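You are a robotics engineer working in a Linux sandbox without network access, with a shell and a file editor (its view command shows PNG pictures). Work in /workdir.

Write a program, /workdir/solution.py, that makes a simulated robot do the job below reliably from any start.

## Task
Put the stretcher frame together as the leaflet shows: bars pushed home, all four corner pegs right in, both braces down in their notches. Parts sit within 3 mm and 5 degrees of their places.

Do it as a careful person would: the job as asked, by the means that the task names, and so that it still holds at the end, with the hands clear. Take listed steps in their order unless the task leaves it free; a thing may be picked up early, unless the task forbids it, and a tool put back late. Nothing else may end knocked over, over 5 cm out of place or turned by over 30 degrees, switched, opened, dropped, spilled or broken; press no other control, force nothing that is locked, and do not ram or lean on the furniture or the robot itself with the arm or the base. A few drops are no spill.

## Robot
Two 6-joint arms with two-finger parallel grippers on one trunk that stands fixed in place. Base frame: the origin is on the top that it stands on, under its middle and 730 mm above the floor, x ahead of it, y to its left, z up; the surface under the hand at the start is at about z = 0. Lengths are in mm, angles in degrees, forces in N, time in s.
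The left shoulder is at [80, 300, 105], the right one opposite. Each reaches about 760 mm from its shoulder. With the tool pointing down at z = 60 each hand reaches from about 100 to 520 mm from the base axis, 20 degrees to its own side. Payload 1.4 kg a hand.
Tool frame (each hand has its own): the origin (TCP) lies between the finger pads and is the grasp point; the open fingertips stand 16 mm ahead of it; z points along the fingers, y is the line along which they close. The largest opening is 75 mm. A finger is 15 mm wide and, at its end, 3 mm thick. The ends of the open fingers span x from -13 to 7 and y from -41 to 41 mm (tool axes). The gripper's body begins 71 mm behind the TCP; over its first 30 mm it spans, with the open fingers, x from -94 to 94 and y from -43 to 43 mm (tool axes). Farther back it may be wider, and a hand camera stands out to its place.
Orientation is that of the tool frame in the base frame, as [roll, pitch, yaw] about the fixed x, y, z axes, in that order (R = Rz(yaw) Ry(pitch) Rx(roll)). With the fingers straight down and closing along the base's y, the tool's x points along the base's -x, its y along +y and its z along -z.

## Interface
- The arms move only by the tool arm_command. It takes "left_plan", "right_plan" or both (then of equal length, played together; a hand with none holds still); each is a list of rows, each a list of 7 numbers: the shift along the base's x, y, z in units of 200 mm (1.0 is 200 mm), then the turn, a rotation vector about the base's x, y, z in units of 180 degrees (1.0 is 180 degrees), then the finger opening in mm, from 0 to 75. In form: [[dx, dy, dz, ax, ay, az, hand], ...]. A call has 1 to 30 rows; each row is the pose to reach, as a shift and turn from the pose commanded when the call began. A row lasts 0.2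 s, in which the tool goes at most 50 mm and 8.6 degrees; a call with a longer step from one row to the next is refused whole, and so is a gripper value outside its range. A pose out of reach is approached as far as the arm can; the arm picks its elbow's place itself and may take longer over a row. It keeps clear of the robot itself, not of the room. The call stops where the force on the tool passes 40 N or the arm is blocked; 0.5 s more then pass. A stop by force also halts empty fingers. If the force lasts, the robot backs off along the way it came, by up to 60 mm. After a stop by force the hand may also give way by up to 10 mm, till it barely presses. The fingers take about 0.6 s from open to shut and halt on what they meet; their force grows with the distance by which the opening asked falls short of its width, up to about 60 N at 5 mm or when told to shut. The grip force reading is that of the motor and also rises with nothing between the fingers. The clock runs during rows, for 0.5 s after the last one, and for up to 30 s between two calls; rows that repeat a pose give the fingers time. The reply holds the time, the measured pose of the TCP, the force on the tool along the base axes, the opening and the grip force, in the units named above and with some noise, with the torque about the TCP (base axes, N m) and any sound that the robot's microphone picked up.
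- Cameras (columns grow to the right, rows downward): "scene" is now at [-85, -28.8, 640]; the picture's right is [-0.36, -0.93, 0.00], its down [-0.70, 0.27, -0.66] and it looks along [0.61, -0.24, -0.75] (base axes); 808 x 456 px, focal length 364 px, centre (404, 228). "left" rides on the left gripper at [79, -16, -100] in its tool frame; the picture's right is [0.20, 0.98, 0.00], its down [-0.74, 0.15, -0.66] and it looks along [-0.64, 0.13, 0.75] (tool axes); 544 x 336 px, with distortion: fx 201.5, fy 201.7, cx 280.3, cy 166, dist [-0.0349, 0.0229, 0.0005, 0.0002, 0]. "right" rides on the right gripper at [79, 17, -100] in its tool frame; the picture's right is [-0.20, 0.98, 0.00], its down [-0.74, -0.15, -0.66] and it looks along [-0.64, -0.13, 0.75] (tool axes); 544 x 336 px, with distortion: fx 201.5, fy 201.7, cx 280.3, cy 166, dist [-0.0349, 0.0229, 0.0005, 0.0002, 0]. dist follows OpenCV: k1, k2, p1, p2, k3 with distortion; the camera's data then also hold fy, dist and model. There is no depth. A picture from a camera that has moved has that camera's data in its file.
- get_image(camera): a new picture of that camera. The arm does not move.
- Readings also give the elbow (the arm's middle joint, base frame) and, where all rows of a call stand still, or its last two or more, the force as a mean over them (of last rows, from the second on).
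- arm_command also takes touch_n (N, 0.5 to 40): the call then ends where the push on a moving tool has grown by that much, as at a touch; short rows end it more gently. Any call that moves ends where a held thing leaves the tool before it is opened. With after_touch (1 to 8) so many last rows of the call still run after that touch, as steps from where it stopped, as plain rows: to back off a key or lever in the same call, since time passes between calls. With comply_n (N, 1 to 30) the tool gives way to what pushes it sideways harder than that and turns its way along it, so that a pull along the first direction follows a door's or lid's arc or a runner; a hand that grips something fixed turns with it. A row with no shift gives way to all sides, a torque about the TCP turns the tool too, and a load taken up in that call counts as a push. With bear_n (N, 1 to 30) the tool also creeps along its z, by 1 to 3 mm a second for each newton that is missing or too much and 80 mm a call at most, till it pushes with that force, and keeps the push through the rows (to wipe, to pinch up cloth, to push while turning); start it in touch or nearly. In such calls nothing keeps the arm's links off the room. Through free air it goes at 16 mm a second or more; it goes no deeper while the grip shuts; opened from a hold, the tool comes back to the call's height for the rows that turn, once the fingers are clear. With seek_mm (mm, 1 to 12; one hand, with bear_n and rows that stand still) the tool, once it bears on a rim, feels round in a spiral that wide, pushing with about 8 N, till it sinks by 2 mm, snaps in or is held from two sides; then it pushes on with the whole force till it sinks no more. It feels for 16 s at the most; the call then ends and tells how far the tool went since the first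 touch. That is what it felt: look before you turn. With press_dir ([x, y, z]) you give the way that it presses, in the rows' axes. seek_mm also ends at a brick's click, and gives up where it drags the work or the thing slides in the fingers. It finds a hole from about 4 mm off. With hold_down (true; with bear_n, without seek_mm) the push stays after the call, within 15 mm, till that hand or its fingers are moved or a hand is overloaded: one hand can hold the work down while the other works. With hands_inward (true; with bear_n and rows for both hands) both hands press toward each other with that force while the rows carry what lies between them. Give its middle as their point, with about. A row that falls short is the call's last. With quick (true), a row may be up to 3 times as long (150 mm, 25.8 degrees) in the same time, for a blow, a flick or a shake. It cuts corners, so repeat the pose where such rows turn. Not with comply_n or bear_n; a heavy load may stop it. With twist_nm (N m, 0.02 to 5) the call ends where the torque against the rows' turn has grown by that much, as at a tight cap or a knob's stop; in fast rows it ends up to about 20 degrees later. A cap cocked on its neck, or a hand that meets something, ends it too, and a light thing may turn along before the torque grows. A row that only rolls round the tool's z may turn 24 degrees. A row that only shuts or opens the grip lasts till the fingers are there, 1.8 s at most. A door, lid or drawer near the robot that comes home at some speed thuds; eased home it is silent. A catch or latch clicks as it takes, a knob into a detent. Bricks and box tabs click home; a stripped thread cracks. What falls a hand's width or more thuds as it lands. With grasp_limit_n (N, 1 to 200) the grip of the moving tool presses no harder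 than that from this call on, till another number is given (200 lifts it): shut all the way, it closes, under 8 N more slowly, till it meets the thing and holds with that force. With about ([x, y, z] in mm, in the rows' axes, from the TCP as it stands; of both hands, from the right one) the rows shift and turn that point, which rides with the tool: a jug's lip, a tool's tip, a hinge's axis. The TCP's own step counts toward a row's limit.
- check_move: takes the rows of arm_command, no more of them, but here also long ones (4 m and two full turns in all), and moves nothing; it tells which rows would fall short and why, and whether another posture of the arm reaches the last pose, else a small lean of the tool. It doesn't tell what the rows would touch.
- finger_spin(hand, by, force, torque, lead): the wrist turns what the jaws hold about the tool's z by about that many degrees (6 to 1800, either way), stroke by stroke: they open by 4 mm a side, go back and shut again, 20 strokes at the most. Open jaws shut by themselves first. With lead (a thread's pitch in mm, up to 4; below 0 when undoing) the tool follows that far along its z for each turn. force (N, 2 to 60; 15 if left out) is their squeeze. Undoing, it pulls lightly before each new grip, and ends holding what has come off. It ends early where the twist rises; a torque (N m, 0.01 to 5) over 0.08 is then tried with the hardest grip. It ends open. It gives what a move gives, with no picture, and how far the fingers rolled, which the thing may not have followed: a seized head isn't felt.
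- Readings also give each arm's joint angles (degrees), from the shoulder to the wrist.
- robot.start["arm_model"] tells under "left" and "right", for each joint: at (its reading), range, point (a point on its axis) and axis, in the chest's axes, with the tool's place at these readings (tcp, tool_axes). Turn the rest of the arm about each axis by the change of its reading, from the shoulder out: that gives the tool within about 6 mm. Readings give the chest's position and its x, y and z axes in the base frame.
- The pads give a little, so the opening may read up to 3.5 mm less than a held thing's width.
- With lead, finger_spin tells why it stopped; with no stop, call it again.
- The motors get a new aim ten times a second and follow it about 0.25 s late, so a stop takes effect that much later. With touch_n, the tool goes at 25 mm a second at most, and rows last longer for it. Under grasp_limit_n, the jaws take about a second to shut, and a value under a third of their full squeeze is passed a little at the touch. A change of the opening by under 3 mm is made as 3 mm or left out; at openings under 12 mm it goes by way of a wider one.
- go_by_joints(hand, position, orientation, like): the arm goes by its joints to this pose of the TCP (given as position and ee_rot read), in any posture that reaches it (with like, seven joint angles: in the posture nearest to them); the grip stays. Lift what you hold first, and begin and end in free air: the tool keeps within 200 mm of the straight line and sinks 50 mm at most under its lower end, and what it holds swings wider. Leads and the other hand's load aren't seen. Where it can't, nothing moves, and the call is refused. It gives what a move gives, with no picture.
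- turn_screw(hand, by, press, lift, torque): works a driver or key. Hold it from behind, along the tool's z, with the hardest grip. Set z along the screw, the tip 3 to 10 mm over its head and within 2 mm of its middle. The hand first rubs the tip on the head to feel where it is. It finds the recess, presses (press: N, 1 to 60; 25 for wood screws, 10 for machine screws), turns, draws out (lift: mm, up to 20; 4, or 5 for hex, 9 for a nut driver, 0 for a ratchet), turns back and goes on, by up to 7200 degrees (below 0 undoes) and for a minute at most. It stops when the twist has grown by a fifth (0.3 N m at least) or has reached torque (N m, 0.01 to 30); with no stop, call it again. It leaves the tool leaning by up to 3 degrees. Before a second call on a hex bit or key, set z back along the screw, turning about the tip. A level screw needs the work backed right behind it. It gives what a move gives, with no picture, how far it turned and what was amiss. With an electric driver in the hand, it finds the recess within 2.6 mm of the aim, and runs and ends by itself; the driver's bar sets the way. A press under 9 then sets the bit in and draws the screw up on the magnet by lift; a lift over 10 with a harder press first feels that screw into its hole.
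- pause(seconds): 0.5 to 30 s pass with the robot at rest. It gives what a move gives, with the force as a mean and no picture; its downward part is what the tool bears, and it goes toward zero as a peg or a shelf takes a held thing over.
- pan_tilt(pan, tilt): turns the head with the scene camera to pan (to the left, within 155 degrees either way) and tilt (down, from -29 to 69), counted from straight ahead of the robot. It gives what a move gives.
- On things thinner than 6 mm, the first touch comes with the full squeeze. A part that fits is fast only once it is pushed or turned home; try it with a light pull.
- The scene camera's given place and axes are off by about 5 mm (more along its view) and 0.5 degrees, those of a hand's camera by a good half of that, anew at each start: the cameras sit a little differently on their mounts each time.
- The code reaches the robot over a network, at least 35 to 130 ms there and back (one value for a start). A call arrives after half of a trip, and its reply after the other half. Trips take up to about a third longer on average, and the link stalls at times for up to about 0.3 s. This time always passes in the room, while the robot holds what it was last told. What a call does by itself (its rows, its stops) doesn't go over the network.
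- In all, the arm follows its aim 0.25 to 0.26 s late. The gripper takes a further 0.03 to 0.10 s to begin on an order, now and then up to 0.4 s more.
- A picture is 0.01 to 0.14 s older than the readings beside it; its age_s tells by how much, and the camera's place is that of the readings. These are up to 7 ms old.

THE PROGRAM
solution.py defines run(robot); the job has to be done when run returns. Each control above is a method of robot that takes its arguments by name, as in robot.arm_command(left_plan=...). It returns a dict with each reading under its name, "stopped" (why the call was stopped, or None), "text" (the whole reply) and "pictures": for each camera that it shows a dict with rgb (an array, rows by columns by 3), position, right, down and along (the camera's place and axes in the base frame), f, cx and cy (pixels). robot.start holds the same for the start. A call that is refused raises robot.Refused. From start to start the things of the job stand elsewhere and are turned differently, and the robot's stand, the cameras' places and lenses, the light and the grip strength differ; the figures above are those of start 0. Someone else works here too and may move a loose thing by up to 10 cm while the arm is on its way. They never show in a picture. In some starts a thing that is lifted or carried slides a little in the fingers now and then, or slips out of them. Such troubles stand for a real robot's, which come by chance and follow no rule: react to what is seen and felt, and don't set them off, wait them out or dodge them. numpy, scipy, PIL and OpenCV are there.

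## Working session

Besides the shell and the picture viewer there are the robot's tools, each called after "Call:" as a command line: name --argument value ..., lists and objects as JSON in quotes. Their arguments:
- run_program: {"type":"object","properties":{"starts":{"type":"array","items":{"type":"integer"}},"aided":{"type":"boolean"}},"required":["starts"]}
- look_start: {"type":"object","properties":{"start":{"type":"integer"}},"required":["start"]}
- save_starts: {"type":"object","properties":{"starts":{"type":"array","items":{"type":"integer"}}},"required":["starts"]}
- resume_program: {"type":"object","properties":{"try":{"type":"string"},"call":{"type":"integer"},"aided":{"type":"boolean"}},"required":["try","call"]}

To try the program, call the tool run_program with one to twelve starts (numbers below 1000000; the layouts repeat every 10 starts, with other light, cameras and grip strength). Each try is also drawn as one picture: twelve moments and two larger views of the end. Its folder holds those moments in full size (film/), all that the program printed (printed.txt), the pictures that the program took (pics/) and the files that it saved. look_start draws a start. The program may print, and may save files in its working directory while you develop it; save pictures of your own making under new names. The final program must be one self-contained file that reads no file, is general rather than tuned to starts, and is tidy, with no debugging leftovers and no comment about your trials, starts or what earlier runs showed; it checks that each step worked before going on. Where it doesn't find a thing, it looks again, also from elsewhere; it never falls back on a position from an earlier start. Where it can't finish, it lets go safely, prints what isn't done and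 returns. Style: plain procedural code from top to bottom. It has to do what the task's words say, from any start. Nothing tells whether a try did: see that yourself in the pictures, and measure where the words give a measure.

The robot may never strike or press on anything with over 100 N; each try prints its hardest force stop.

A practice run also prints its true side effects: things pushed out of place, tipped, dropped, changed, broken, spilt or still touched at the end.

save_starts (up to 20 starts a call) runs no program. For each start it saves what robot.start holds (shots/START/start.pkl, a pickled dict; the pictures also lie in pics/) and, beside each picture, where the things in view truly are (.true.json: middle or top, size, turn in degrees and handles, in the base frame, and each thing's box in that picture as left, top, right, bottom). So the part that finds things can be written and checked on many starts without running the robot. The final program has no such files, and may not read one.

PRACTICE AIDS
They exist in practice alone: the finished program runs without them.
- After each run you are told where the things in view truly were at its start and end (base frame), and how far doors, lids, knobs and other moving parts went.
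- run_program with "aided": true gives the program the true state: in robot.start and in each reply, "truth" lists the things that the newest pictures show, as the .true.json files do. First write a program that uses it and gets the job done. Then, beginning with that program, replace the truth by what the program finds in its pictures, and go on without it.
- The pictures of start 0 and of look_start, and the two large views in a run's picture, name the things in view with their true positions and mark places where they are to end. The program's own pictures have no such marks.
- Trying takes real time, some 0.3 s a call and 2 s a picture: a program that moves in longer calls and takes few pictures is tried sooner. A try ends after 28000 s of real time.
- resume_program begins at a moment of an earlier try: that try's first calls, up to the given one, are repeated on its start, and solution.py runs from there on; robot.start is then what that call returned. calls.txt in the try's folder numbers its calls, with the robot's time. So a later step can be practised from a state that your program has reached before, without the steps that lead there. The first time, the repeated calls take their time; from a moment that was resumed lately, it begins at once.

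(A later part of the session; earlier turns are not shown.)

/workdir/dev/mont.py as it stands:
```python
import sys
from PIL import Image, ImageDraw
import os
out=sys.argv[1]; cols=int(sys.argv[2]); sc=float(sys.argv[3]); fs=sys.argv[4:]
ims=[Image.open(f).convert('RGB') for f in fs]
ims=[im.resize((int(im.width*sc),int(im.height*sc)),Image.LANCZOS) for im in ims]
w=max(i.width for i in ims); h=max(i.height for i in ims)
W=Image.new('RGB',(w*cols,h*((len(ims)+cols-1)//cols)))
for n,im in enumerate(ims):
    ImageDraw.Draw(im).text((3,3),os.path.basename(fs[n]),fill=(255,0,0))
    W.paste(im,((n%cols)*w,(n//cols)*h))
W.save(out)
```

```bash
cd /workdir; grep -v ' look ' runs/019_start30/looks.txt | cut -c1-200 | sed -n 28,190p
```

```text
[416] peg 2.0(4) 1.8(3)
[420] STEP a corner peg isn't in
[424] frame A [ 249.8 -308.3  -90.2] S0 [-0.09, 0.83, 0.15] S1 [0.07, -0.89, 0.58] B [-0.64, -0.18, -0.06]
[424] gaps [0.5 0.5 2.  0.5] [ 0.1 -0.1  0.2 -0.5] -0.6
[461] frame A [ 249.6 -307.2  -90.1] S0 [-0.13, -0.41, -0.22] S1 [-0.09, -0.4, -0.27] B [0.89, -0.12, 0.04]
[461] gaps [-0.1  0.1  0.   0.1] [ 0.  -0.2  0.1 -0.1] 0.9
[461] peg tilt 15 48
[475] peg 1.4(2) 1.3(5)
[479] STEP a corner peg isn't in
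[483] frame A [ 249.9 -307.   -90.2] S0 [-0.14, 0.01, -0.24] S1 [-0.12, -0.46, -0.25] B [0.68, -0.19, 0.03]
[483] gaps [0.4 0.3 0.1 0.3] [ 0.  -0.3  0.1 -0.2] 0.7
[483] peg tilt 15 48
[514] hover [ 0.7 -0.1  2.9]
[518] peg 13.3(2) 7.9(2) 3.3(1) -0.8(0)
[522] STEP a corner peg isn't in
[526] frame A [ 250.4 -307.1  -89.9] S0 [-0.13, -0.52, -0.48] S1 [-0.29, -1.07, -0.42] B [1.6, 0.02, -0.02]
[526] gaps [0.3 0.2 0.4 0.3] [ 0.   0.  -0.1  0.1] 1.6
[526] peg tilt 23 48
[558] hover [0.4 0.3 2.8]
[562] peg 18.1(7) 12.3(1) 4.2(0) -0.3(1)
[566] STEP a corner peg isn't in
[570] frame A [ 249.8 -307.4  -89.7] S0 [0.02, -0.65, -0.64] S1 [-0.37, -1.62, -0.86] B [2.63, -0.07, -0.22]
[570] gaps [0.4 0.8 0.2 0.6] [ 0.3  0.3 -0.1 -0.3] 2.6
[570] peg tilt 31 48
[615] hover [0.2 0.4 3.2]
[619] peg 16.2(4) 11.0(1) 5.4(1) -0.4(1)
[623] STEP the short brace isn't down
[627] frame A [ 249.2 -307.1  -90.2] S0 [-0.09, -0.36, -0.21] S1 [-0.33, -0.92, 0.01] B [0.77, -0.16, -0.1]
[627] gaps [-0.   0.   1.   0.2] [ 0.2  0.1 -0.1 -0.1] 0.8
[678] hover [-0.8 -0.7 12.1 -0.8  1.1 12.9]
[681] short brace 10.6(2) 10.4(3) 10.5(4)
[686] hover [-0.2  0.4 13.7 -0.2 -0.2 12.5]
[689] short brace 7.3(-1) 0.9(-1) 0.2(0)
[704] along [1.2 0.3 0.7]
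[711] frame A [ 249.1 -308.5  -90.2] S0 [0.04, 0.86, -0.27] S1 [-0.65, -0.36, -0.04] B [0.74, -0.46, -0.2] sb [1.09, -0.16, -0.21]
[711] left at [ 1.3  0.2 -0. ]
[721] short brace
[743] along [ 0.4 -0.1  3. ]
[750] frame A [ 249.  -308.7  -90.2] S0 [0.03, 0.57, -0.38] S1 [-0.95, -0.36, -0.06] B [1.0, -0.31, -0.26] sb [-0.18, -0.61, -0.36]
[750] left at [ 0.2 -0.1  0. ]
[750] STEP the long brace isn't down
[754] frame A [ 248.9 -308.6  -90.2] S0 [-0.05, 0.39, -0.36] S1 [-0.79, -0.5, -0.08] B [1.15, -0.22, -0.24] sb [-0.09, -0.84, -0.38]
[754] gaps [ 1.   0.9  0.3 -0.5] [ 0.2  0.4 -0.7  0.1] 1.2
[798] hover [-0.5 -0.  14.6 -0.5 -0.  12.1]
[801] long brace 5.8(-2) 5.6(3) 5.6(4)
[807] hover [-0.3 -0.2 12.5 -0.3  0.5 13.2]
[810] long brace 10.5(1) 10.1(2) 10.2(2)
[836] hover [ 0.8 -0.4 14.8  0.8 -0.6 15. ]
[842] long brace 9.6(-1) 8.8(1) 7.9(2) 7.0(2) 6.9(3) 7.0(3)
[859] hover [ 0.5  0.7 13.4  0.5  0.3 14.1]
[864] long brace 12.3(2) 11.9(3) 8.3(-0) 7.7(1) 7.5(3)
[864] Trouble: the long brace doesn't go down
[866] STEP the long brace isn't down
[882] hover [ 0.7 -0.  13.   0.7  0.  13.3]
[885] long brace 10.2(1) 10.1(2) 9.9(2)
[911] hover [-0.   0.9 12.5 -0.   0.4 13.3]
[915] long brace 10.0(1) 4.1(-1) 4.0(2) 4.0(4)
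[941] hover [ 1.1  0.2 12.5  1.1  0.4 13.1]
[944] long brace 10.1(-0) 10.1(3) 10.0(2)
[970] hover [ 0.1  1.3 11.   0.1 -0.  13.6]
[975] long brace 9.3(1) 5.5(-1) 3.6(2) 3.8(3) 3.9(3)
[975] Trouble: the long brace doesn't go down
[977] STEP the long brace isn't down
[985] hover [ 0.3  0.1 12.2  0.3  0.7 12.3]
[988] long brace 9.4(-1) 9.0(1) 9.1(2)
[1014] hover [ 0.6  1.1 12.9  0.6  0.4 11.9]
[1019] long brace 7.8(-0) 7.9(1) 6.9(1) 7.0(2) 6.8(3)
[1045] hover [ 0.8 -0.5 14.2  0.8  0.1 12.8]
[1050] long brace 7.6(-2) 3.3(-0) 2.0(1) 2.0(1) 1.9(2)
[1076] hover [ 0.4  0.5 14.1  0.4  0.6 12.7]
[1079] long brace 6.9(-3) 6.2(1) 6.4(2)
[1079] Trouble: the long brace doesn't go down
[1081] STEP the short brace isn't down
[1125] frame A [ 251.9 -311.2  -88.8] S0 [-0.15, -1.82, -1.0] S1 [-0.34, -2.72, -1.24] B [4.97, 0.02, -0.06] sb [2.89, -2.21, -1.16]
[1125] gaps [-0.   1.5  0.6 -0.1] [-0.1  0.3 -0.2  0.2] 5.0
[1145] frame A [ 252.4 -311.9  -88.8] S0 [0.51, -1.68, -1.26] S1 [0.23, -2.27, -1.09] B [4.14, 0.38, 0.13] sb [3.43, -1.81, -1.04]
[1145] gaps [0.6 0.3 0.3 0. ] [ 0.7 -0.3  0.5  0.4] 4.1
[1170] frame A [ 252.6 -311.5  -88.9] S0 [0.28, -1.56, -0.95] S1 [0.0, -1.74, -0.74] B [3.43, 0.36, 0.12] sb [3.42, -1.86, -0.79]
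[1170] gaps [ 0.1  0.3  0.5 -0.4] [ 0.4 -0.1  0.2  0.6] 3.4
[1186] frame A [ 252.8 -311.4  -89. ] S0 [0.3, -1.21, -0.74] S1 [0.23, -1.33, -0.43] B [2.62, 0.44, 0.09] sb [3.58, -1.55, -0.64]
[1186] gaps [ 0.1  0.2  0.7 -0.5] [0.4 0.  0.4 0.4] 2.6
[1218] frame A [ 252.8 -311.4  -89. ] S0 [0.3, -1.15, -0.68] S1 [0.18, -1.24, -0.39] B [2.33, 0.56, 0.02] sb [3.68, -1.48, -0.54]
[1218] gaps [-0.   0.   0.7 -0.4] [0.4 0.3 0.4 0.4] 2.3
[1236] frame A [ 252.9 -311.2  -89. ] S0 [0.43, -1.08, -0.66] S1 [0.1, -1.18, -0.42] B [2.26, 0.48, -0.08] sb [3.67, -1.44, -0.47]
[1247] short brace
[1253] along [-0.   0.2  1.2]
[1260] frame A [ 252.9 -311.6  -89. ] S0 [0.93, -0.43, -0.58] S1 [0.0, -1.11, -0.4] B [2.08, 0.74, -0.16] sb [0.27, -1.27, -0.67]
[1260] left at [-0.3 -0.2 -0. ]
[1260] STEP the long brace isn't down
[1264] frame A [ 252.9 -311.5  -89. ] S0 [0.76, -0.75, -0.54] S1 [0.04, -1.15, -0.4] B [2.06, 0.68, -0.18] sb [0.23, -1.32, -0.65]
[1264] gaps [ 0.2  0.4  0.4 -0.2] [1.1 0.3 0.3 0.3] 2.1
[1281] frame A [ 253.  -311.1  -89. ] S0 [0.61, -0.82, -0.57] S1 [0.09, -1.01, -0.26] B [1.75, 0.65, -0.23] sb [0.37, -1.32, -0.62]
[1281] gaps [ 0.2 -0.1  0.6 -0.2] [0.9 0.6 0.4 0.1] 1.7
[1301] frame A [ 253.1 -310.8  -89. ] S0 [0.52, -0.73, -0.41] S1 [0.22, -0.82, -0.1] B [1.48, 0.67, -0.25] sb [0.51, -1.3, -0.49]
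[1301] gaps [-0.1  0.   0.7 -0.4] [ 0.8  0.7  0.5 -0.1] 1.5
[1318] frame A [ 253.  -311.2  -89. ] S0 [0.55, -0.42, -0.12] S1 [0.24, -0.12, 0.02] B [0.48, 0.65, -0.18] sb [0.61, -0.88, -0.22]
[1318] gaps [-0.3 -0.2  0.3 -0.3] [0.8 0.5 0.5 0. ] 0.5
[1347] hover [-0.4 -0.4 12.8 -0.4 -0.1 14.4]
[1350] long brace 10.4(1) 10.5(1) 10.3(3)
[1376] hover [-0.8  0.1 12.9 -0.8  0.4 12.3]
[1379] long brace 10.3(-1) 10.1(1) 10.2(1)
[1405] hover [-0.8  0.7 11.8 -0.8  0.9 14. ]
[1410] long brace 8.3(0) 4.6(1) 3.6(3) 3.5(3) 3.5(2)
[1435] hover [ 0.5 -0.2 12.1  0.5  0.2 14. ]
[1438] long brace 9.3(-0) 9.0(1) 9.1(2)
[1438] Trouble: the long brace doesn't go down
[1440] STEP the long brace isn't down
[1451] hover [-0.1 -0.4 12.1 -0.1  0.4 13.1]
[1455] long brace 8.9(0) 8.0(2) 7.7(3) 7.7(2)
[1469] hover [-0.6 -0.5 12.8 -0.6  0.3 12.8]
[1474] long brace 8.0(-1) 3.8(0) 2.9(2) 2.9(4) 2.9(3)
[1494] hover [-0.1 -0.3 12.5 -0.1 -0.1 13.9]
[1497] long brace 8.6(-1) 8.3(2) 8.4(2)
[1505] hover [-0.3  0.5 13.3 -0.3 -0.1 13.2]
[1510] long brace 6.7(-1) 3.3(0) 2.2(1) 2.2(-0) 2.2(1)
[1510] Trouble: the long brace doesn't go down
[1512] STEP the long brace isn't down
[1518] hover [ 0.3 -0.3 12.6  0.3 -0.1 14.5]
[1523] long brace 7.1(-3) 3.1(-1) 1.9(-0) 1.8(-0) 1.9(0)
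[1528] hover [-0.  -1.1 12.1 -0.  -0.5 13.3]
[1531] long brace 6.8(-2) 6.1(1) 5.3(2)
[1551] hover [ 0.4 -0.2 13.3  0.4  0.3 14.5]
[1555] long brace 8.5(-0) 6.6(-0) 6.5(1) 6.3(2)
[1563] hover [-0.  -0.5 13.9 -0.   0.2 13.6]
[1567] long brace 9.0(-1) 7.6(-0) 7.4(0) 7.5(-0)
[1567] Trouble: the long brace doesn't go down
[1569] STEP the long brace isn't down
[1598] hover [-0.1 -1.1 10.3 -0.1 -1.  13. ]
[1603] long brace 6.3(-2) 3.2(-1) 2.0(1) 2.0(0) 2.0(0)
[1613] hover [-0.  -0.8 13.  -0.  -0.2 12.8]
[1616] long brace 8.9(-2) 8.3(1) 7.9(0)
[1643] hover [ 1.2 -0.4 11.5  1.2 -0.2 14.1]
[1649] long brace 8.9(-2) 7.7(-2) 8.1(-0) 7.2(1) 7.0(1) 7.2(1)
[1669] hover [ 0.5 -0.2 12.7  0.5  0.3 13.8]
[1673] long brace 8.8(-2) 7.1(-1) 7.3(1) 7.4(1)
[1673] Trouble: the long brace doesn't go down
[1675] STEP the short brace isn't down
[1710] frame A [ 255.7 -313.   -90.2] S0 [-0.08, 3.06, 1.57] S1 [0.14, 1.92, 1.6] B [-4.92, 0.08, -0.24] sb [2.66, 2.39, 1.69]
[1710] gaps [0.2 0.9 1.  0.2] [ 0.1  0.7  0.2 -0.5] -4.9
[1735] frame A [ 256.1 -312.2  -90.4] S0 [0.82, 1.56, 0.7] S1 [0.76, 1.0, 0.89] B [-2.63, 0.51, 0.07] sb [3.05, 1.48, 0.99]
[1735] gaps [0.3 0.2 0.6 0.1] [ 0.8 -0.4  0.8  0. ] -2.6
[1756] frame A [ 256.8 -311.7  -90.6] S0 [0.82, 1.05, 0.46] S1 [0.73, 0.65, 0.58] B [-1.81, 0.61, 0.0] sb [3.14, 1.03, 0.7]
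[1756] gaps [0.2 0.1 0.4 0.2] [ 0.8 -0.1  0.8 -0. ] -1.8
[1776] frame A [ 257.  -311.5  -90.6] S0 [0.74, 0.85, 0.43] S1 [0.78, 0.45, 0.57] B [-1.78, 0.82, -0.04] sb [3.37, 0.93, 0.66]
[1776] gaps [ 0.  -0.3  0.6  0.4] [0.7 0.4 0.8 0.1] -1.8
[1792] frame A [ 256.9 -311.1  -90.6] S0 [0.88, 0.32, 0.16] S1 [0.86, -0.03, 0.22] B [-0.67, 0.98, -0.03] sb [3.55, 0.44, 0.28]
[1792] gaps [-0.1 -0.2  0.4  0.3] [0.9 0.3 0.8 0.2] -0.7
[1802] short brace
[1813] along [ 0.4 -0.1  2.2]
[1820] frame A [ 256.8 -310.5  -90.6] S0 [1.04, 0.66, -0.06] S1 [0.69, -0.85, 0.01] B [0.08, 0.98, -0.0] sb [0.45, -0.43, -0.06]
[1820] left at [-0.4 -0.4 -0. ]
[1820] STEP the long brace isn't down
[1824] frame A [ 256.9 -310.4  -90.6] S0 [1.0, 0.35, -0.09] S1 [0.58, -0.98, -0.02] B [0.29, 0.94, -0.03] sb [0.42, -0.52, -0.16]
[1824] gaps [0.5 0.4 0.9 0.7] [1.  0.1 0.5 0.5] 0.3
[1865] hover [ 0.9  0.3 11.5  0.9  0.5 11.8]
[1868] long brace 9.9(1) 9.7(2) 9.6(2)
[1894] hover [ 0.2  1.1 12.7  0.2  1.1 14. ]
[1897] long brace 6.5(-2) 0.3(-1) 0.0(-0)
[1904] frame A [ 257.8 -310.5  -90.4] S0 [0.78, 0.6, -0.2] S1 [0.58, -1.31, 0.06] B [0.61, 0.19, -0.2] sb [-0.58, -0.69, -0.24] lb [0.75, 0.91, -0.09]
[1904] left at [ 0.1  0.7 -0. ]
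[1905] The frame is together.
```

```bash
cd /workdir; R=runs/019_start31; python3 dev/mont.py tmp/m.png 2 0.9 $R/ov/0647.jpg $R/ov/0695.jpg $R/ov/0700.jpg $R/ov/0725.jpg $R/ov/0730.jpg $R/ov/0927.jpg
```

```text
(no output)
```

View /workdir/tmp/m.png

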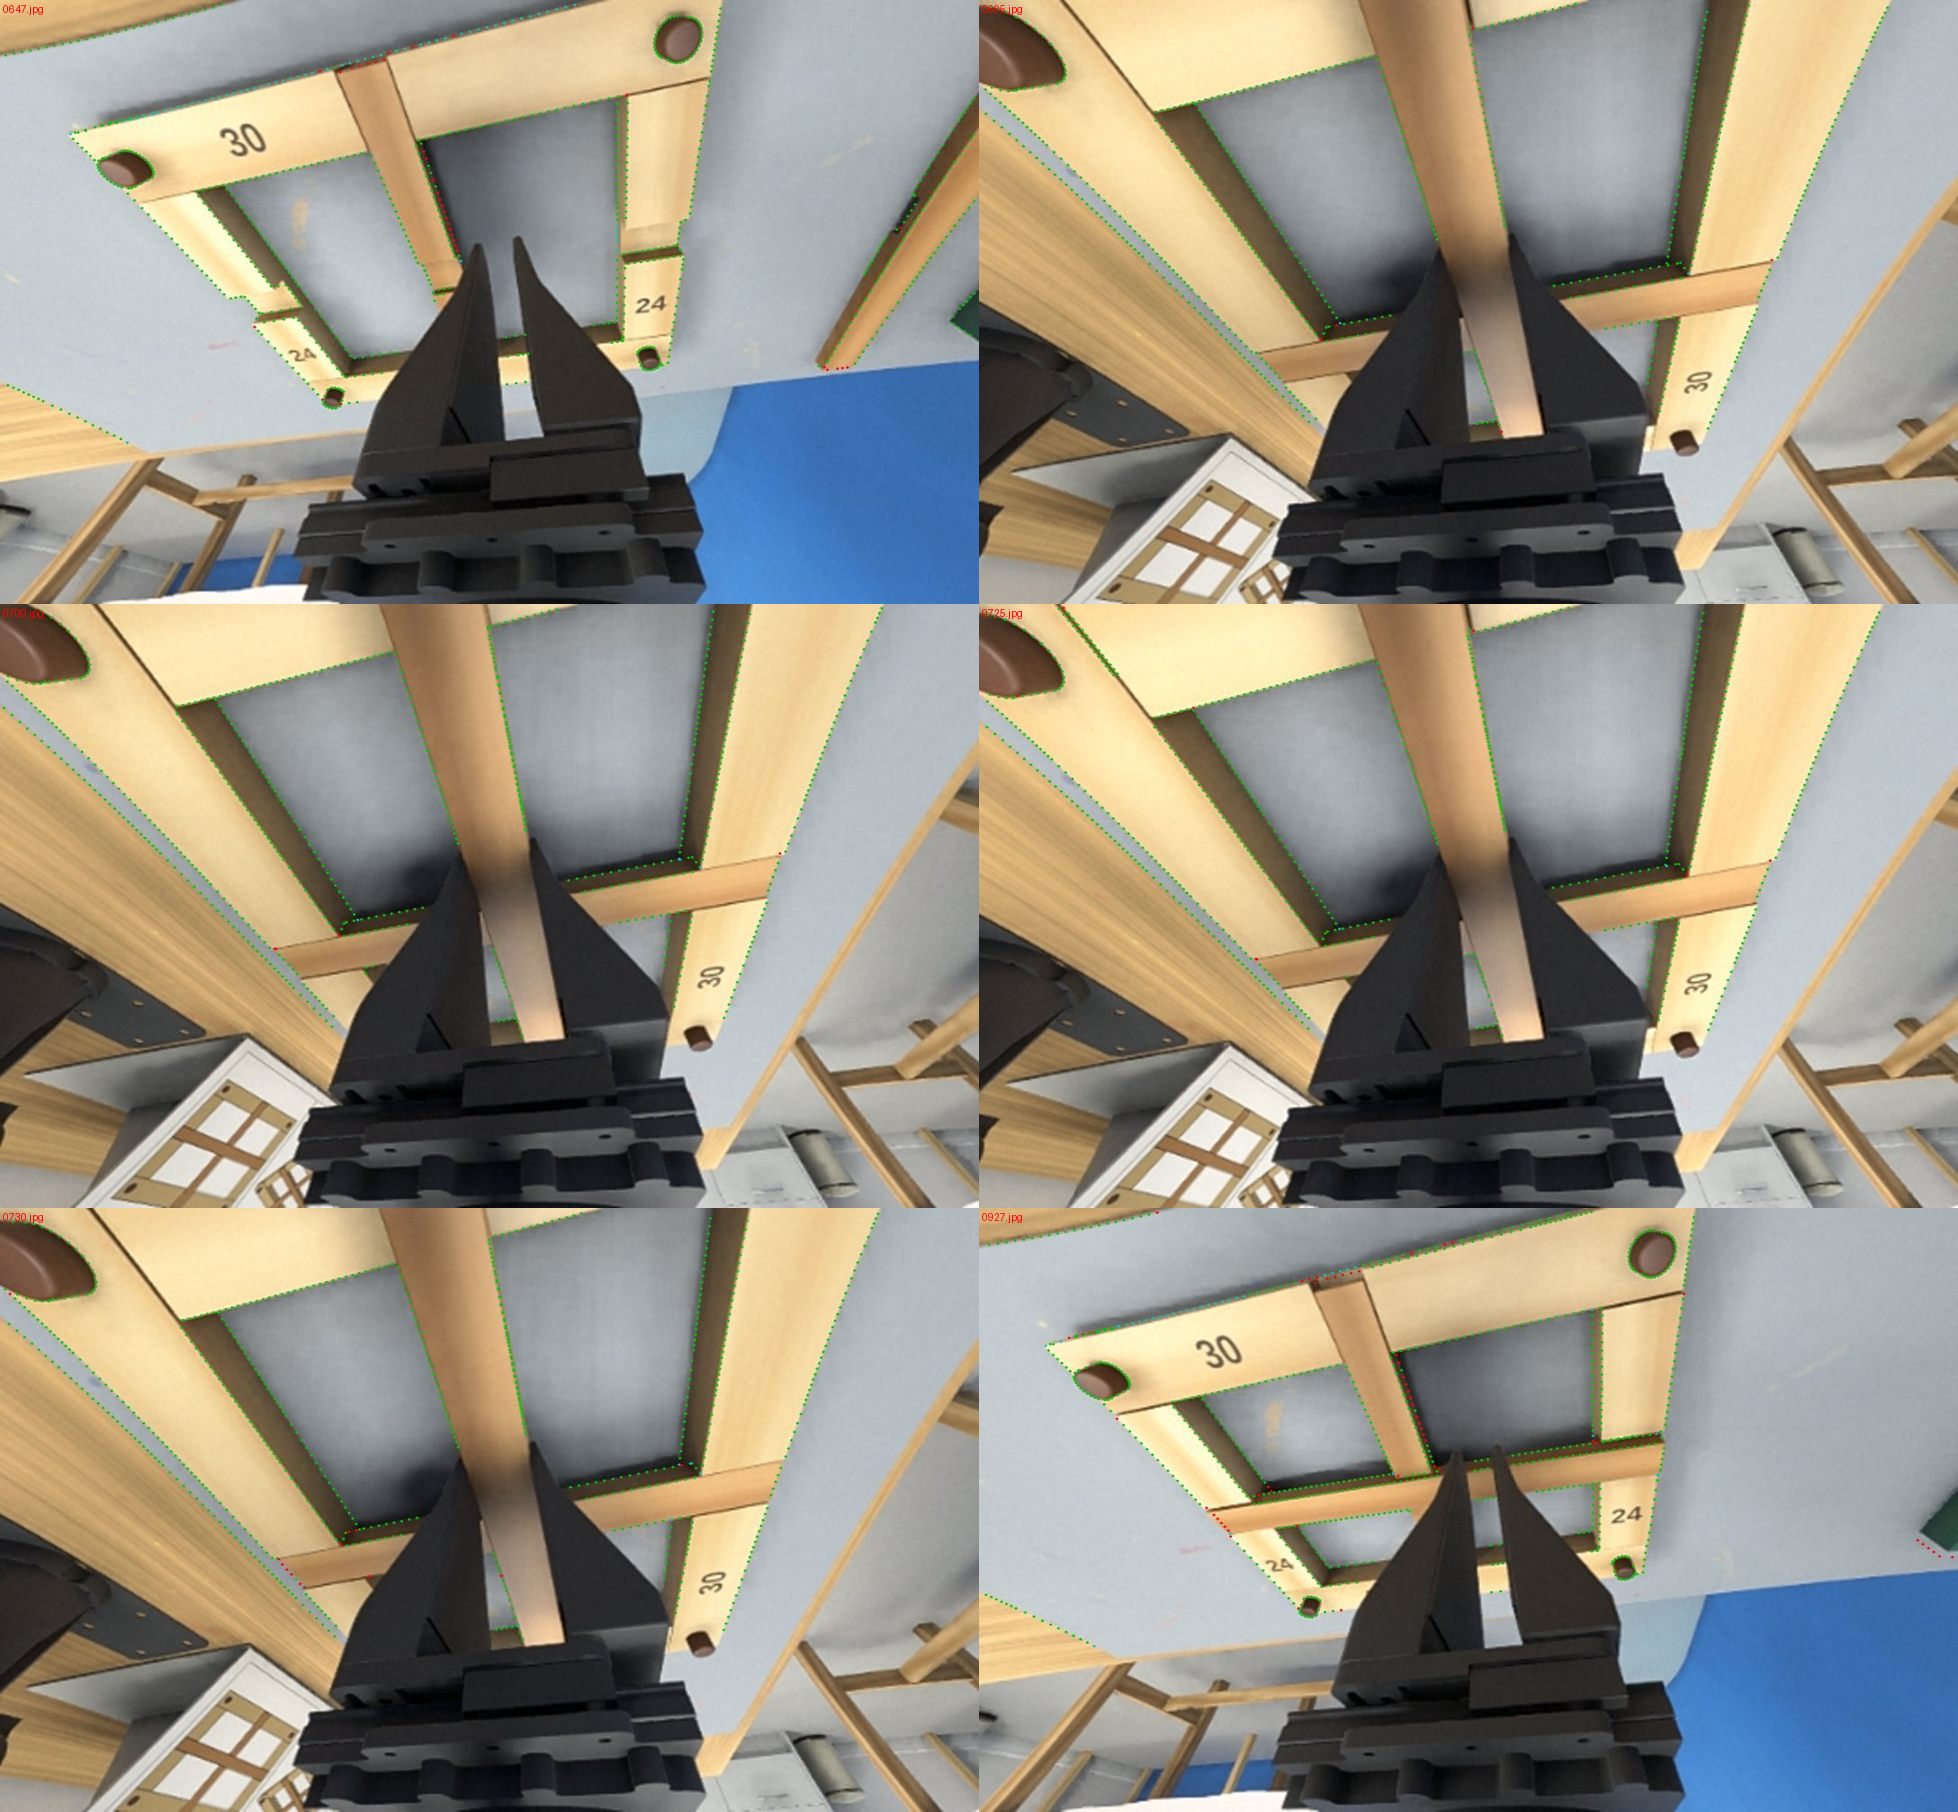

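```bash
cd /workdir; cat runs/019_start32/looks.txt | cut -c1-200 | awk -F'[][]' '$2>=325 && $2<=520' | head -120
```

```text
  [329] look [-0.1  0.6 -0.2  0.   0.1 -0.1] bd:58/1.0 B:59/1.0 A:264/1.0 S0:104/1.0 lb:113/1.0 S1:103/1.0 sb:118/1.0 h:13/1.0
  [331] look [-0.3  0.2  0.4 -0.1  0.   0. ] bd:68/1.0 B:116/1.0 A:197/1.0 S0:144/1.0 S1:93/1.0 sb:144/0.9
[331] frame A [ 250.  -325.8  -89.2] S0 [0.04, 0.55, 0.14] S1 [-0.17, 0.05, 0.12] B [-0.6, -0.35, 0.0]
[331] gaps [0.3 0.3 0.2 0.3] [ 0.1 -0.3 -0.2 -0.1] -0.6
[331] peg tilt 15 48
  [333] look [ 1.5  1.3  0.4 -0.9 -0.   0.2] bd:65/1.0 lb:139/0.9 h:89/0.8 p0:20/1.0 p1:27/1.0 p2:20/0.9 p3:35/1.0
  [339] look [-0.4  0.5 -0.6 -0.3  0.2  0.1] bd:66/1.0 lb:104/1.0 h:81/0.8 p0:17/0.9 p1:22/1.0 p2:13/1.0 p3:35/1.0
  [341] look [ 0.7  0.2  0.5 -0.2 -0.1 -0. ] bd:69/1.0 lb:104/1.0 h:44/0.9 p0:14/1.0 p1:14/1.0 p3:35/1.0
  [344] look [ 0.3  0.2  0.  -0.2  0.1 -0. ] bd:72/1.0 lb:109/1.0 h:32/0.9 p3:26/1.0
  [350] look [ 0.4  0.1  0.2 -0.2  0.1 -0.1] bd:71/1.0 lb:109/1.0 h:34/0.8 p3:26/1.0
  [352] look [-0.1 -0.3  0.   0.   0.1  0.1] bd:70/1.0 lb:159/1.0 h:37/0.8 p1:22/1.0 p2:24/1.0 p3:17/0.4
  [352] look [-0.1 -0.3  0.   0.   0.1  0.1] bd:70/1.0 lb:159/1.0 h:37/0.8 p1:22/1.0 p2:24/1.0 p3:17/0.4
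  [352] look [-0.1 -0.3 -0.   0.1  0.1  0.1] bd:70/1.0 lb:159/1.0 h:36/0.8 p1:22/1.0 p2:24/1.0
  [354] look [ 0.9 -0.3  0.5  0.   0.2  0.2] bd:64/1.0 lb:141/1.0 h:63/0.7 p0:19/0.9 p1:25/1.0 p2:30/1.0 p3:22/0.7
  [356] look [-0.2 -1.7 -1.  -0.2 -0.2 -0.1] bd:196/0.6 B:171/1.0 A:272/1.0 S0:14/0.9 lb:111/0.8 S1:32/1.0 h:28/0.8 p2:14/0.9 p3:27/0.5
  [356] look [-0.2 -1.8 -1.  -0.2 -0.2 -0.1] bd:196/0.6 B:170/1.0 A:272/1.0 S0:14/0.9 lb:111/0.8 S1:33/1.0 h:28/0.8 p2:14/0.9 p3:26/0.5
  [356] look [-0.2 -1.8 -1.  -0.2 -0.2 -0.1] bd:196/0.6 B:170/1.0 A:272/1.0 S0:13/1.0 lb:111/0.8 S1:33/1.0 h:28/0.8 p2:14/0.9 p3:29/0.7
  [358] look [-0.1  0.5 -0.2  0.3  0.1  0.3] bd:224/0.6 B:166/1.0 A:284/1.0 S0:27/1.0 lb:106/0.9 S1:23/1.0 h:25/1.0 p3:22/0.6
  [358] look [-0.2  0.5 -0.1  0.3  0.1  0.3] bd:223/0.6 B:166/1.0 A:283/1.0 S0:27/1.0 lb:106/0.9 S1:23/1.0 h:25/1.0 p3:22/0.6
  [358] look [-0.2  0.5 -0.1  0.3  0.1  0.2] bd:223/0.6 B:166/1.0 A:277/1.0 S0:27/1.0 lb:106/0.9 S1:23/1.0 h:25/1.0 p3:20/0.6
  [358] look [-0.2  0.6 -0.1  0.3  0.1  0.2] bd:223/0.6 B:166/1.0 A:283/1.0 S0:26/1.0 lb:106/0.9 S1:23/1.0 h:25/1.0
  [365] look [ 0.8 -0.5 -0.  -0.  -0.2 -0. ] bd:238/0.6 B:157/1.0 A:285/1.0 S0:26/0.8 lb:116/0.8 S1:32/1.0 h:29/1.0 p3:25/0.6
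  [369] look [-0.3  0.  -0.2  0.1  0.   0.1] bd:230/0.6 B:162/1.0 A:286/1.0 S0:25/0.8 lb:110/0.8 S1:25/1.0 h:28/1.0 p3:22/0.7
[369] hover [-0.3  0.2  3.3]
[374] peg 15.8(3) 9.9(-3) 7.8(2) 7.7(2) 8.1(2)
  [376] look [-0.2 -0.1  0.4 -0.   0.  -0. ] bd:227/0.6 B:162/1.0 A:285/1.0 S0:25/1.0 lb:108/0.8 S1:26/1.0 h:55/0.9 p3:24/0.6
  [381] look [ 0.1 -0.1  0.1  0.   0.  -0.1] bd:222/0.6 B:168/1.0 A:284/1.0 S0:25/1.0 lb:106/0.9 S1:21/1.0 h:55/0.8 p3:23/0.7
[381] hover [0.5 0.1 2.9]
[385] peg 14.6(3) 8.6(-4) 8.5(1) 8.3(2)
  [389] look [ 0.  -0.2 -0.1 -0.1 -0.2  0.2] bd:221/0.6 B:155/1.0 A:277/1.0 S0:24/0.8 lb:98/0.8 S1:20/1.0 h:52/0.9 p3:25/0.3
  [389] look [ 0.  -0.2 -0.2 -0.1 -0.2  0.2] bd:221/0.6 B:155/1.0 A:277/1.0 S0:24/0.8 lb:98/0.8 S1:20/1.0 h:52/0.9 p3:27/0.3
  [389] look [ 0.  -0.2 -0.2 -0.1 -0.2  0.2] bd:221/0.6 B:155/1.0 A:290/0.9 S0:20/0.8 lb:98/0.8 S1:20/1.0 h:52/0.9 p3:25/0.3
  [389] look [ 0.  -0.2 -0.2 -0.1 -0.2  0.2] bd:221/0.6 B:155/1.0 A:291/1.0 S0:25/0.7 lb:98/0.8 S1:20/1.0 h:52/0.9 p3:25/0.3
[389] Trouble: the peg isn't where it was
  [392] look [-0.3 -0.1 -0.3  0.  -0.3 -0.2] bd:76/1.0 B:134/1.0 S0:123/0.9 lb:127/1.0 h:55/0.8
  [394] look [-0.4 -1.5 -0.4 -0.1  0.1 -0.2] B:120/1.0 A:105/0.9 S0:80/0.9 lb:187/0.9 S1:156/0.9 sb:40/1.0 h:58/1.0 p0:18/0.8 p1:26/1.0 p2:13/1.0
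  [396] look [ 0.6  0.3  0.2 -0.  -0.  -0.1] bd:96/1.0 B:170/1.0 A:87/1.0 S0:120/1.0 S1:85/1.0 sb:119/0.9
  [398] look [-0.2  0.1 -0.4 -0.  -0.1  0.2] bd:71/1.0 B:130/1.0 S1:93/1.0 sb:67/1.0
[398] STEP a corner peg isn't in
  [400] look [-0.1  0.4 -0.   0.1  0.1 -0.1] bd:65/1.0 B:114/1.0 A:192/1.0 S0:145/1.0 S1:94/1.0 sb:145/0.9
  [402] look [ 0.6 -0.   0.5 -0.  -0.1  0.1] bd:55/1.0 B:65/1.0 A:260/0.9 S0:105/1.0 lb:108/1.0 S1:105/1.0 sb:116/1.0
[402] frame A [ 250.2 -326.1  -89.3] S0 [-0.08, 0.36, 0.22] S1 [-0.07, 0.05, 0.22] B [-0.69, -0.32, 0.02]
[402] gaps [-0.   0.1  0.4  0.2] [-0.1 -0.3 -0.1 -0.2] -0.7
[402] peg tilt 15 48
  [404] look [ 1.3  1.2  0.3 -0.8  0.3 -0. ] bd:64/1.0 lb:55/0.6 h:136/1.0 p0:19/1.0 p2:36/1.0
  [404] look [ 1.4  1.9  0.4 -1.3  0.3 -0. ] bd:64/1.0 lb:55/0.6 h:136/1.0 p0:18/1.0 p2:36/1.0
  [404] look [ 1.6  2.2  0.8 -1.6  0.4  0.1] bd:64/1.0 lb:51/1.0 h:137/1.0 p0:19/1.0 p2:36/1.0
  [411] look [ 0.2  1.1 -0.7 -1.1  0.4  0.2] bd:65/1.0 lb:55/1.0 h:128/0.9 p0:14/0.9 p2:36/1.0
  [413] look [ 0.8  0.9  1.  -1.   0.3  0.1] bd:67/1.0 lb:53/1.0 h:132/1.0 p0:13/1.0 p2:36/1.0
  [416] look [-0.1  0.7 -0.2 -0.5  0.3  0.2] bd:68/1.0 lb:72/1.0 h:137/0.9 p2:33/0.9
  [418] look [ 0.   0.4  0.  -0.4  0.3  0.1] bd:64/1.0 lb:67/1.0 h:131/0.8 p0:21/0.8 p1:16/1.0 p2:17/0.9
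  [420] look [ 0.4 -0.1  0.6 -0.1  0.3  0.2] bd:57/1.0 lb:79/1.0 h:113/1.0 p0:23/0.9 p1:29/1.0 p2:27/0.9
  [422] look [-0.6 -0.3 -0.   0.   0.1 -0.1] bd:176/0.6 B:175/1.0 A:269/0.9 S0:19/0.9 lb:117/0.8 S1:24/1.0 h:63/0.8 p2:24/1.0
  [424] look [ 0.7 -0.3 -0.  -0.  -0.2  0. ] bd:205/0.6 B:169/1.0 A:299/0.1 S0:26/0.8 lb:115/0.8 S1:19/1.0 h:67/0.9 p2:20/0.6
  [424] look [ 0.8 -0.4 -0.  -0.  -0.2  0. ] bd:205/0.6 B:169/1.0 A:299/0.1 S0:26/0.8 lb:115/0.8 S1:19/1.0 h:67/0.9 p2:20/0.6
  [424] look [ 0.7 -0.4  0.2 -0.1 -0.1  0. ] bd:205/0.6 B:169/1.0 A:306/0.9 S0:56/0.7 lb:115/0.8 S1:19/1.0 h:67/0.9 p2:25/0.4
  [424] look [ 0.8 -0.4 -0.  -0.  -0.2  0. ] bd:205/0.6 B:169/1.0 A:299/0.1 S0:26/0.8 lb:115/0.8 S1:19/1.0 h:67/0.9
  [426] look [-0.1  0.1 -0.1  0.1  0.1  0.2] bd:219/0.6 B:169/1.0 A:291/0.1 S0:24/0.9 lb:111/0.8 S1:15/1.0 h:65/0.9 p2:24/0.4
  [426] look [-0.1  0.  -0.1  0.1  0.1  0.2] bd:219/0.6 B:169/1.0 A:291/0.1 S0:24/0.9 lb:111/0.8 S1:15/1.0 h:65/0.9 p2:24/0.4
  [426] look [-0.1  0.  -0.   0.1  0.1  0.2] bd:219/0.6 B:170/1.0 A:309/0.9 S0:53/0.7 lb:111/0.8 S1:15/1.0 h:65/0.8 p2:24/0.4
  [426] look [-0.1  0.  -0.1  0.1  0.1  0.2] bd:219/0.6 B:169/1.0 A:291/0.1 S0:24/0.9 lb:112/0.8 S1:15/1.0 h:65/0.9
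[426] hover [-0.2  0.4  1.6]
[430] peg 13.8(4) 10.3(-0) 10.4(0) 10.5(1)
  [432] look [ 0.1 -0.5 -0.1  0.1 -0.   0. ] bd:215/0.6 B:170/1.0 A:295/0.1 S0:28/0.8 lb:113/0.8 S1:18/1.0 h:65/0.7 p2:21/0.6
  [432] look [ 0.  -0.4 -0.1  0.1 -0.   0. ] bd:215/0.6 B:170/1.0 A:294/0.1 S0:28/0.8 lb:113/0.8 S1:18/1.0 h:65/0.7 p2:21/0.5
  [432] look [ 0.1 -0.7  0.1  0.1  0.   0. ] bd:213/0.6 B:170/1.0 A:308/0.9 S0:56/0.7 lb:113/0.8 S1:18/1.0 h:65/0.7 p2:24/0.5
  [432] look [ 0.1 -0.5 -0.1  0.1 -0.   0. ] bd:214/0.6 B:170/1.0 A:294/0.1 S0:28/0.8 lb:113/0.8 S1:18/1.0 h:65/0.7
  [439] look [ 0.5 -0.6 -0.4 -0.  -0.1 -0.1] bd:217/0.6 B:166/1.0 A:289/0.1 S0:18/0.6 lb:117/0.8 S1:23/1.0 h:66/0.8 p2:22/0.6
  [439] look [ 0.5 -0.6 -0.4 -0.  -0.1 -0.1] bd:217/0.6 B:166/1.0 A:289/0.1 S0:19/0.7 lb:117/0.8 S1:23/1.0 h:66/0.8 p2:21/0.6
  [439] look [ 0.5 -0.6 -0.2 -0.1  0.  -0.1] bd:217/0.6 B:166/1.0 A:334/0.9 S0:45/0.6 lb:117/0.8 S1:23/1.0 h:66/0.8 p2:24/0.4
  [439] look [ 0.5 -0.6 -0.4 -0.  -0.1 -0.1] bd:217/0.6 B:166/1.0 A:289/0.1 S0:18/0.7 lb:117/0.8 S1:23/1.0 h:66/0.7
  [445] look [-0.4 -0.3  0.4  0.1 -0.   0.1] bd:214/0.6 B:168/1.0 A:289/0.1 S0:28/0.9 lb:109/0.8 S1:13/1.0 h:59/0.9 p2:27/0.5
  [445] look [-0.3 -0.3  0.4  0.1 -0.   0.1] bd:214/0.6 B:168/1.0 A:289/0.1 S0:28/0.9 lb:109/0.7 S1:13/1.0 h:59/0.8 p2:27/0.5
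  [445] look [-0.3 -0.3  0.5  0.1 -0.   0.1] bd:214/0.6 B:169/1.0 A:303/0.9 S0:70/0.6 lb:109/0.8 S1:13/1.0 h:59/0.9 p2:17/0.9
  [445] look [-0.3 -0.3  0.4  0.1 -0.1  0.1] bd:214/0.6 B:169/1.0 A:290/0.1 lb:109/0.8 S1:13/1.0 h:59/0.9 p2:27/0.5
  [450] look [ 0.1 -0.3 -0.3  0.  -0.   0. ] bd:210/0.6 B:168/1.0 A:290/0.1 S0:28/0.9 lb:113/0.8 S1:16/1.0 h:62/0.8 p2:23/0.6
  [450] look [ 0.1 -0.3 -0.2  0.  -0.   0. ] bd:210/0.6 B:168/1.0 A:290/0.1 S0:28/0.9 lb:113/0.8 S1:16/1.0 h:62/0.8 p2:23/0.6
  [450] look [ 0.1 -0.3 -0.1  0.   0.   0. ] bd:212/0.6 B:168/1.0 A:302/0.9 S0:65/0.6 lb:112/0.8 S1:16/1.0 h:62/0.7 p2:22/0.6
  [457] look [ 0.6 -1.2 -0.4  0.  -0.  -0.1] bd:257/0.6 B:159/1.0 A:312/0.1 S0:36/1.0 lb:81/0.8 S1:14/1.0 h:45/1.0 p2:23/0.7
  [457] look [ 0.6 -1.3 -0.4  0.  -0.  -0.1] bd:257/0.6 B:159/1.0 A:311/0.1 S0:36/1.0 lb:81/0.9 S1:14/1.0 h:45/1.0 p2:23/0.7
  [457] look [ 0.6 -0.9 -0.4  0.  -0.  -0.2] bd:201/0.6 B:159/1.0 A:335/0.8 S0:37/0.9 lb:81/0.9 S1:14/1.0 h:45/1.0 p2:24/0.7
[457] Trouble: the hand doesn't get to where it should
[459] STEP the first long bar isn't laid out
  [460] look [-0.3 -0.  -0.1  0.1 -0.1  0.2] bd:180/0.6 B:159/1.0 A:294/0.9 S0:64/0.9 lb:84/0.8 S1:27/1.0 h:45/0.9 p2:22/1.0
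  [462] look [ 0.7  1.4  0.3 -0.9  0.2 -0. ] bd:57/1.0 lb:51/0.6 h:118/1.0 p0:23/1.0 p1:30/1.0 p2:27/1.0
  [462] look [ 0.9  2.6  0.5 -1.6  0.2 -0. ] bd:57/1.0 lb:51/0.6 h:124/1.0 p0:21/1.0 p1:30/1.0 p2:28/1.0
  [462] look [ 1.   2.9  0.7 -1.8  0.3  0. ] bd:57/1.0 lb:47/1.0 h:125/1.0 p0:21/1.0 p1:30/1.0 p2:26/1.0
  [464] look [ 0.6  0.7 -0.6 -0.8  0.2  0.2] bd:60/1.0 lb:66/1.0 h:123/1.0 p0:24/1.0 p1:30/1.0 p2:25/1.0
  [471] look [ 0.7  1.1  0.6 -0.8  0.4  0.1] bd:54/1.0 lb:52/1.0 h:119/1.0 p0:22/1.0 p1:30/1.0 p2:27/0.9
  [475] look [ 0.6  0.9  0.1 -0.7  0.3  0. ] bd:55/1.0 lb:54/1.0 h:119/1.0 p0:22/1.0 p1:30/1.0 p2:27/1.0
[475] hover [-0.1 -0.3  2.5]
[479] peg 11.0(2) 2.3(-3) 1.5(-2) 0.8(-3)
  [483] look [ 0.3  1.1  0.8 -0.6  0.1  0.1] bd:62/1.0 lb:51/1.0 h:121/1.0 p0:23/1.0 p1:19/1.0 p2:36/1.0
  [485] look [ 0.8 -1.  -0.3  0.  -0.3  0. ] B:94/1.0 A:99/0.9 S0:145/1.0 lb:172/0.7 S1:125/1.0 sb:47/1.0 h:29/1.0
  [489] look [-0.5 -0.3  0.   0.   0.1  0.1] B:100/1.0 A:77/0.9 S0:196/1.0 lb:155/0.7 S1:105/1.0 sb:33/1.0 h:21/1.0
  [491] look [ 0.3 -0.3  0.6 -0.1  0.   0. ] B:85/1.0 A:76/0.8 S0:198/1.0 lb:136/0.7 S1:101/1.0 sb:27/1.0 h:16/0.9
  [494] look [ 0.1  0.5 -0.4  0.1  0.   0. ] B:74/1.0 A:50/1.0 S0:282/1.0 lb:120/0.7 S1:72/1.0
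  [496] look [ 0.1 -0.2 -0.3 -0.1 -0.  -0. ] B:74/1.0 A:49/1.0 S0:210/1.0 lb:117/0.7 S1:74/1.0 sb:13/1.0
  [498] look [-0.2 -0.1 -0.1 -0.   0.  -0. ] B:91/1.0 A:50/1.0 S0:208/1.0 lb:118/0.4 S1:75/1.0 sb:14/1.0
  [498] look [-0.2 -0.1 -0.1 -0.   0.  -0. ] B:91/1.0 A:50/1.0 S0:208/1.0 lb:118/0.4 S1:75/1.0 sb:14/1.0
  [498] look [-0.1 -0.  -0.1 -0.   0.1 -0. ] B:91/1.0 A:49/1.0 S0:208/1.0 lb:119/1.0 S1:75/1.0 sb:14/1.0
  [500] look [ 1.2  2.3 -0.1  0.4 -0.1 -0.1] B:79/0.0 A:72/0.3 S0:204/0.9 lb:184/0.6 S1:111/0.1 sb:36/1.0 h:33/1.0
  [500] look [ 1.3  2.6 -0.2  0.4 -0.1 -0.1] B:79/0.0 A:72/0.3 S0:204/0.9 lb:184/0.6 S1:110/0.1 sb:36/1.0 h:33/1.0
  [500] look [0.7 1.  0.5 0.5 0.  0.1] B:70/0.3 A:84/0.1 S0:205/0.9 lb:185/0.5 S1:121/0.2 sb:35/1.0 h:33/1.0
  [500] look [0.7 0.5 0.8 0.5 0.1 0.1] A:84/0.1 S0:204/0.9 S1:121/0.2 sb:36/1.0 h:33/1.0
  [503] look [-0.5  0.   2.4 -0.1 -0.1 -0.1] bd:36/1.0 B:201/0.2 S0:183/0.9 lb:132/0.9 h:95/1.0 p0:25/1.0 p1:33/1.0 p2:42/0.9
  [503] look [-0.5 -0.   2.3 -0.1 -0.1 -0.1] bd:36/1.0 B:199/0.1 S0:183/0.9 lb:132/1.0 h:96/1.0 p0:26/1.0 p1:33/1.0 p2:42/1.0
  [503] look [ 0.1  0.5  3.5 -0.5 -0.   0. ] bd:36/1.0 B:201/0.2 S0:183/0.9 lb:134/0.9 h:98/1.0 p0:24/1.0 p1:33/1.0 p2:42/0.9
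  [503] look [ 0.4  0.3  3.3 -0.4  0.   0.1] bd:36/1.0 B:201/0.2 S0:183/0.9 lb:134/0.9 h:96/1.0 p0:24/1.0 p1:33/1.0 p2:42/0.9
  [507] look [ 1.4 -0.3  0.5 -0.1  0.1  0.2] S0:210/0.9 lb:152/1.0 h:83/1.0 p0:26/0.9 p1:40/1.0
  [514] look [-0.2 -0.4 -0.  -0.2  0.3  0.1] S0:210/0.9 lb:165/1.0 h:66/1.0 p0:21/1.0 p1:20/1.0
  [518] look [-0.5  0.   0.2 -0.1  0.1  0.1] S0:212/0.9 lb:162/1.0 h:68/1.0 p0:22/1.0 p1:25/1.0
```

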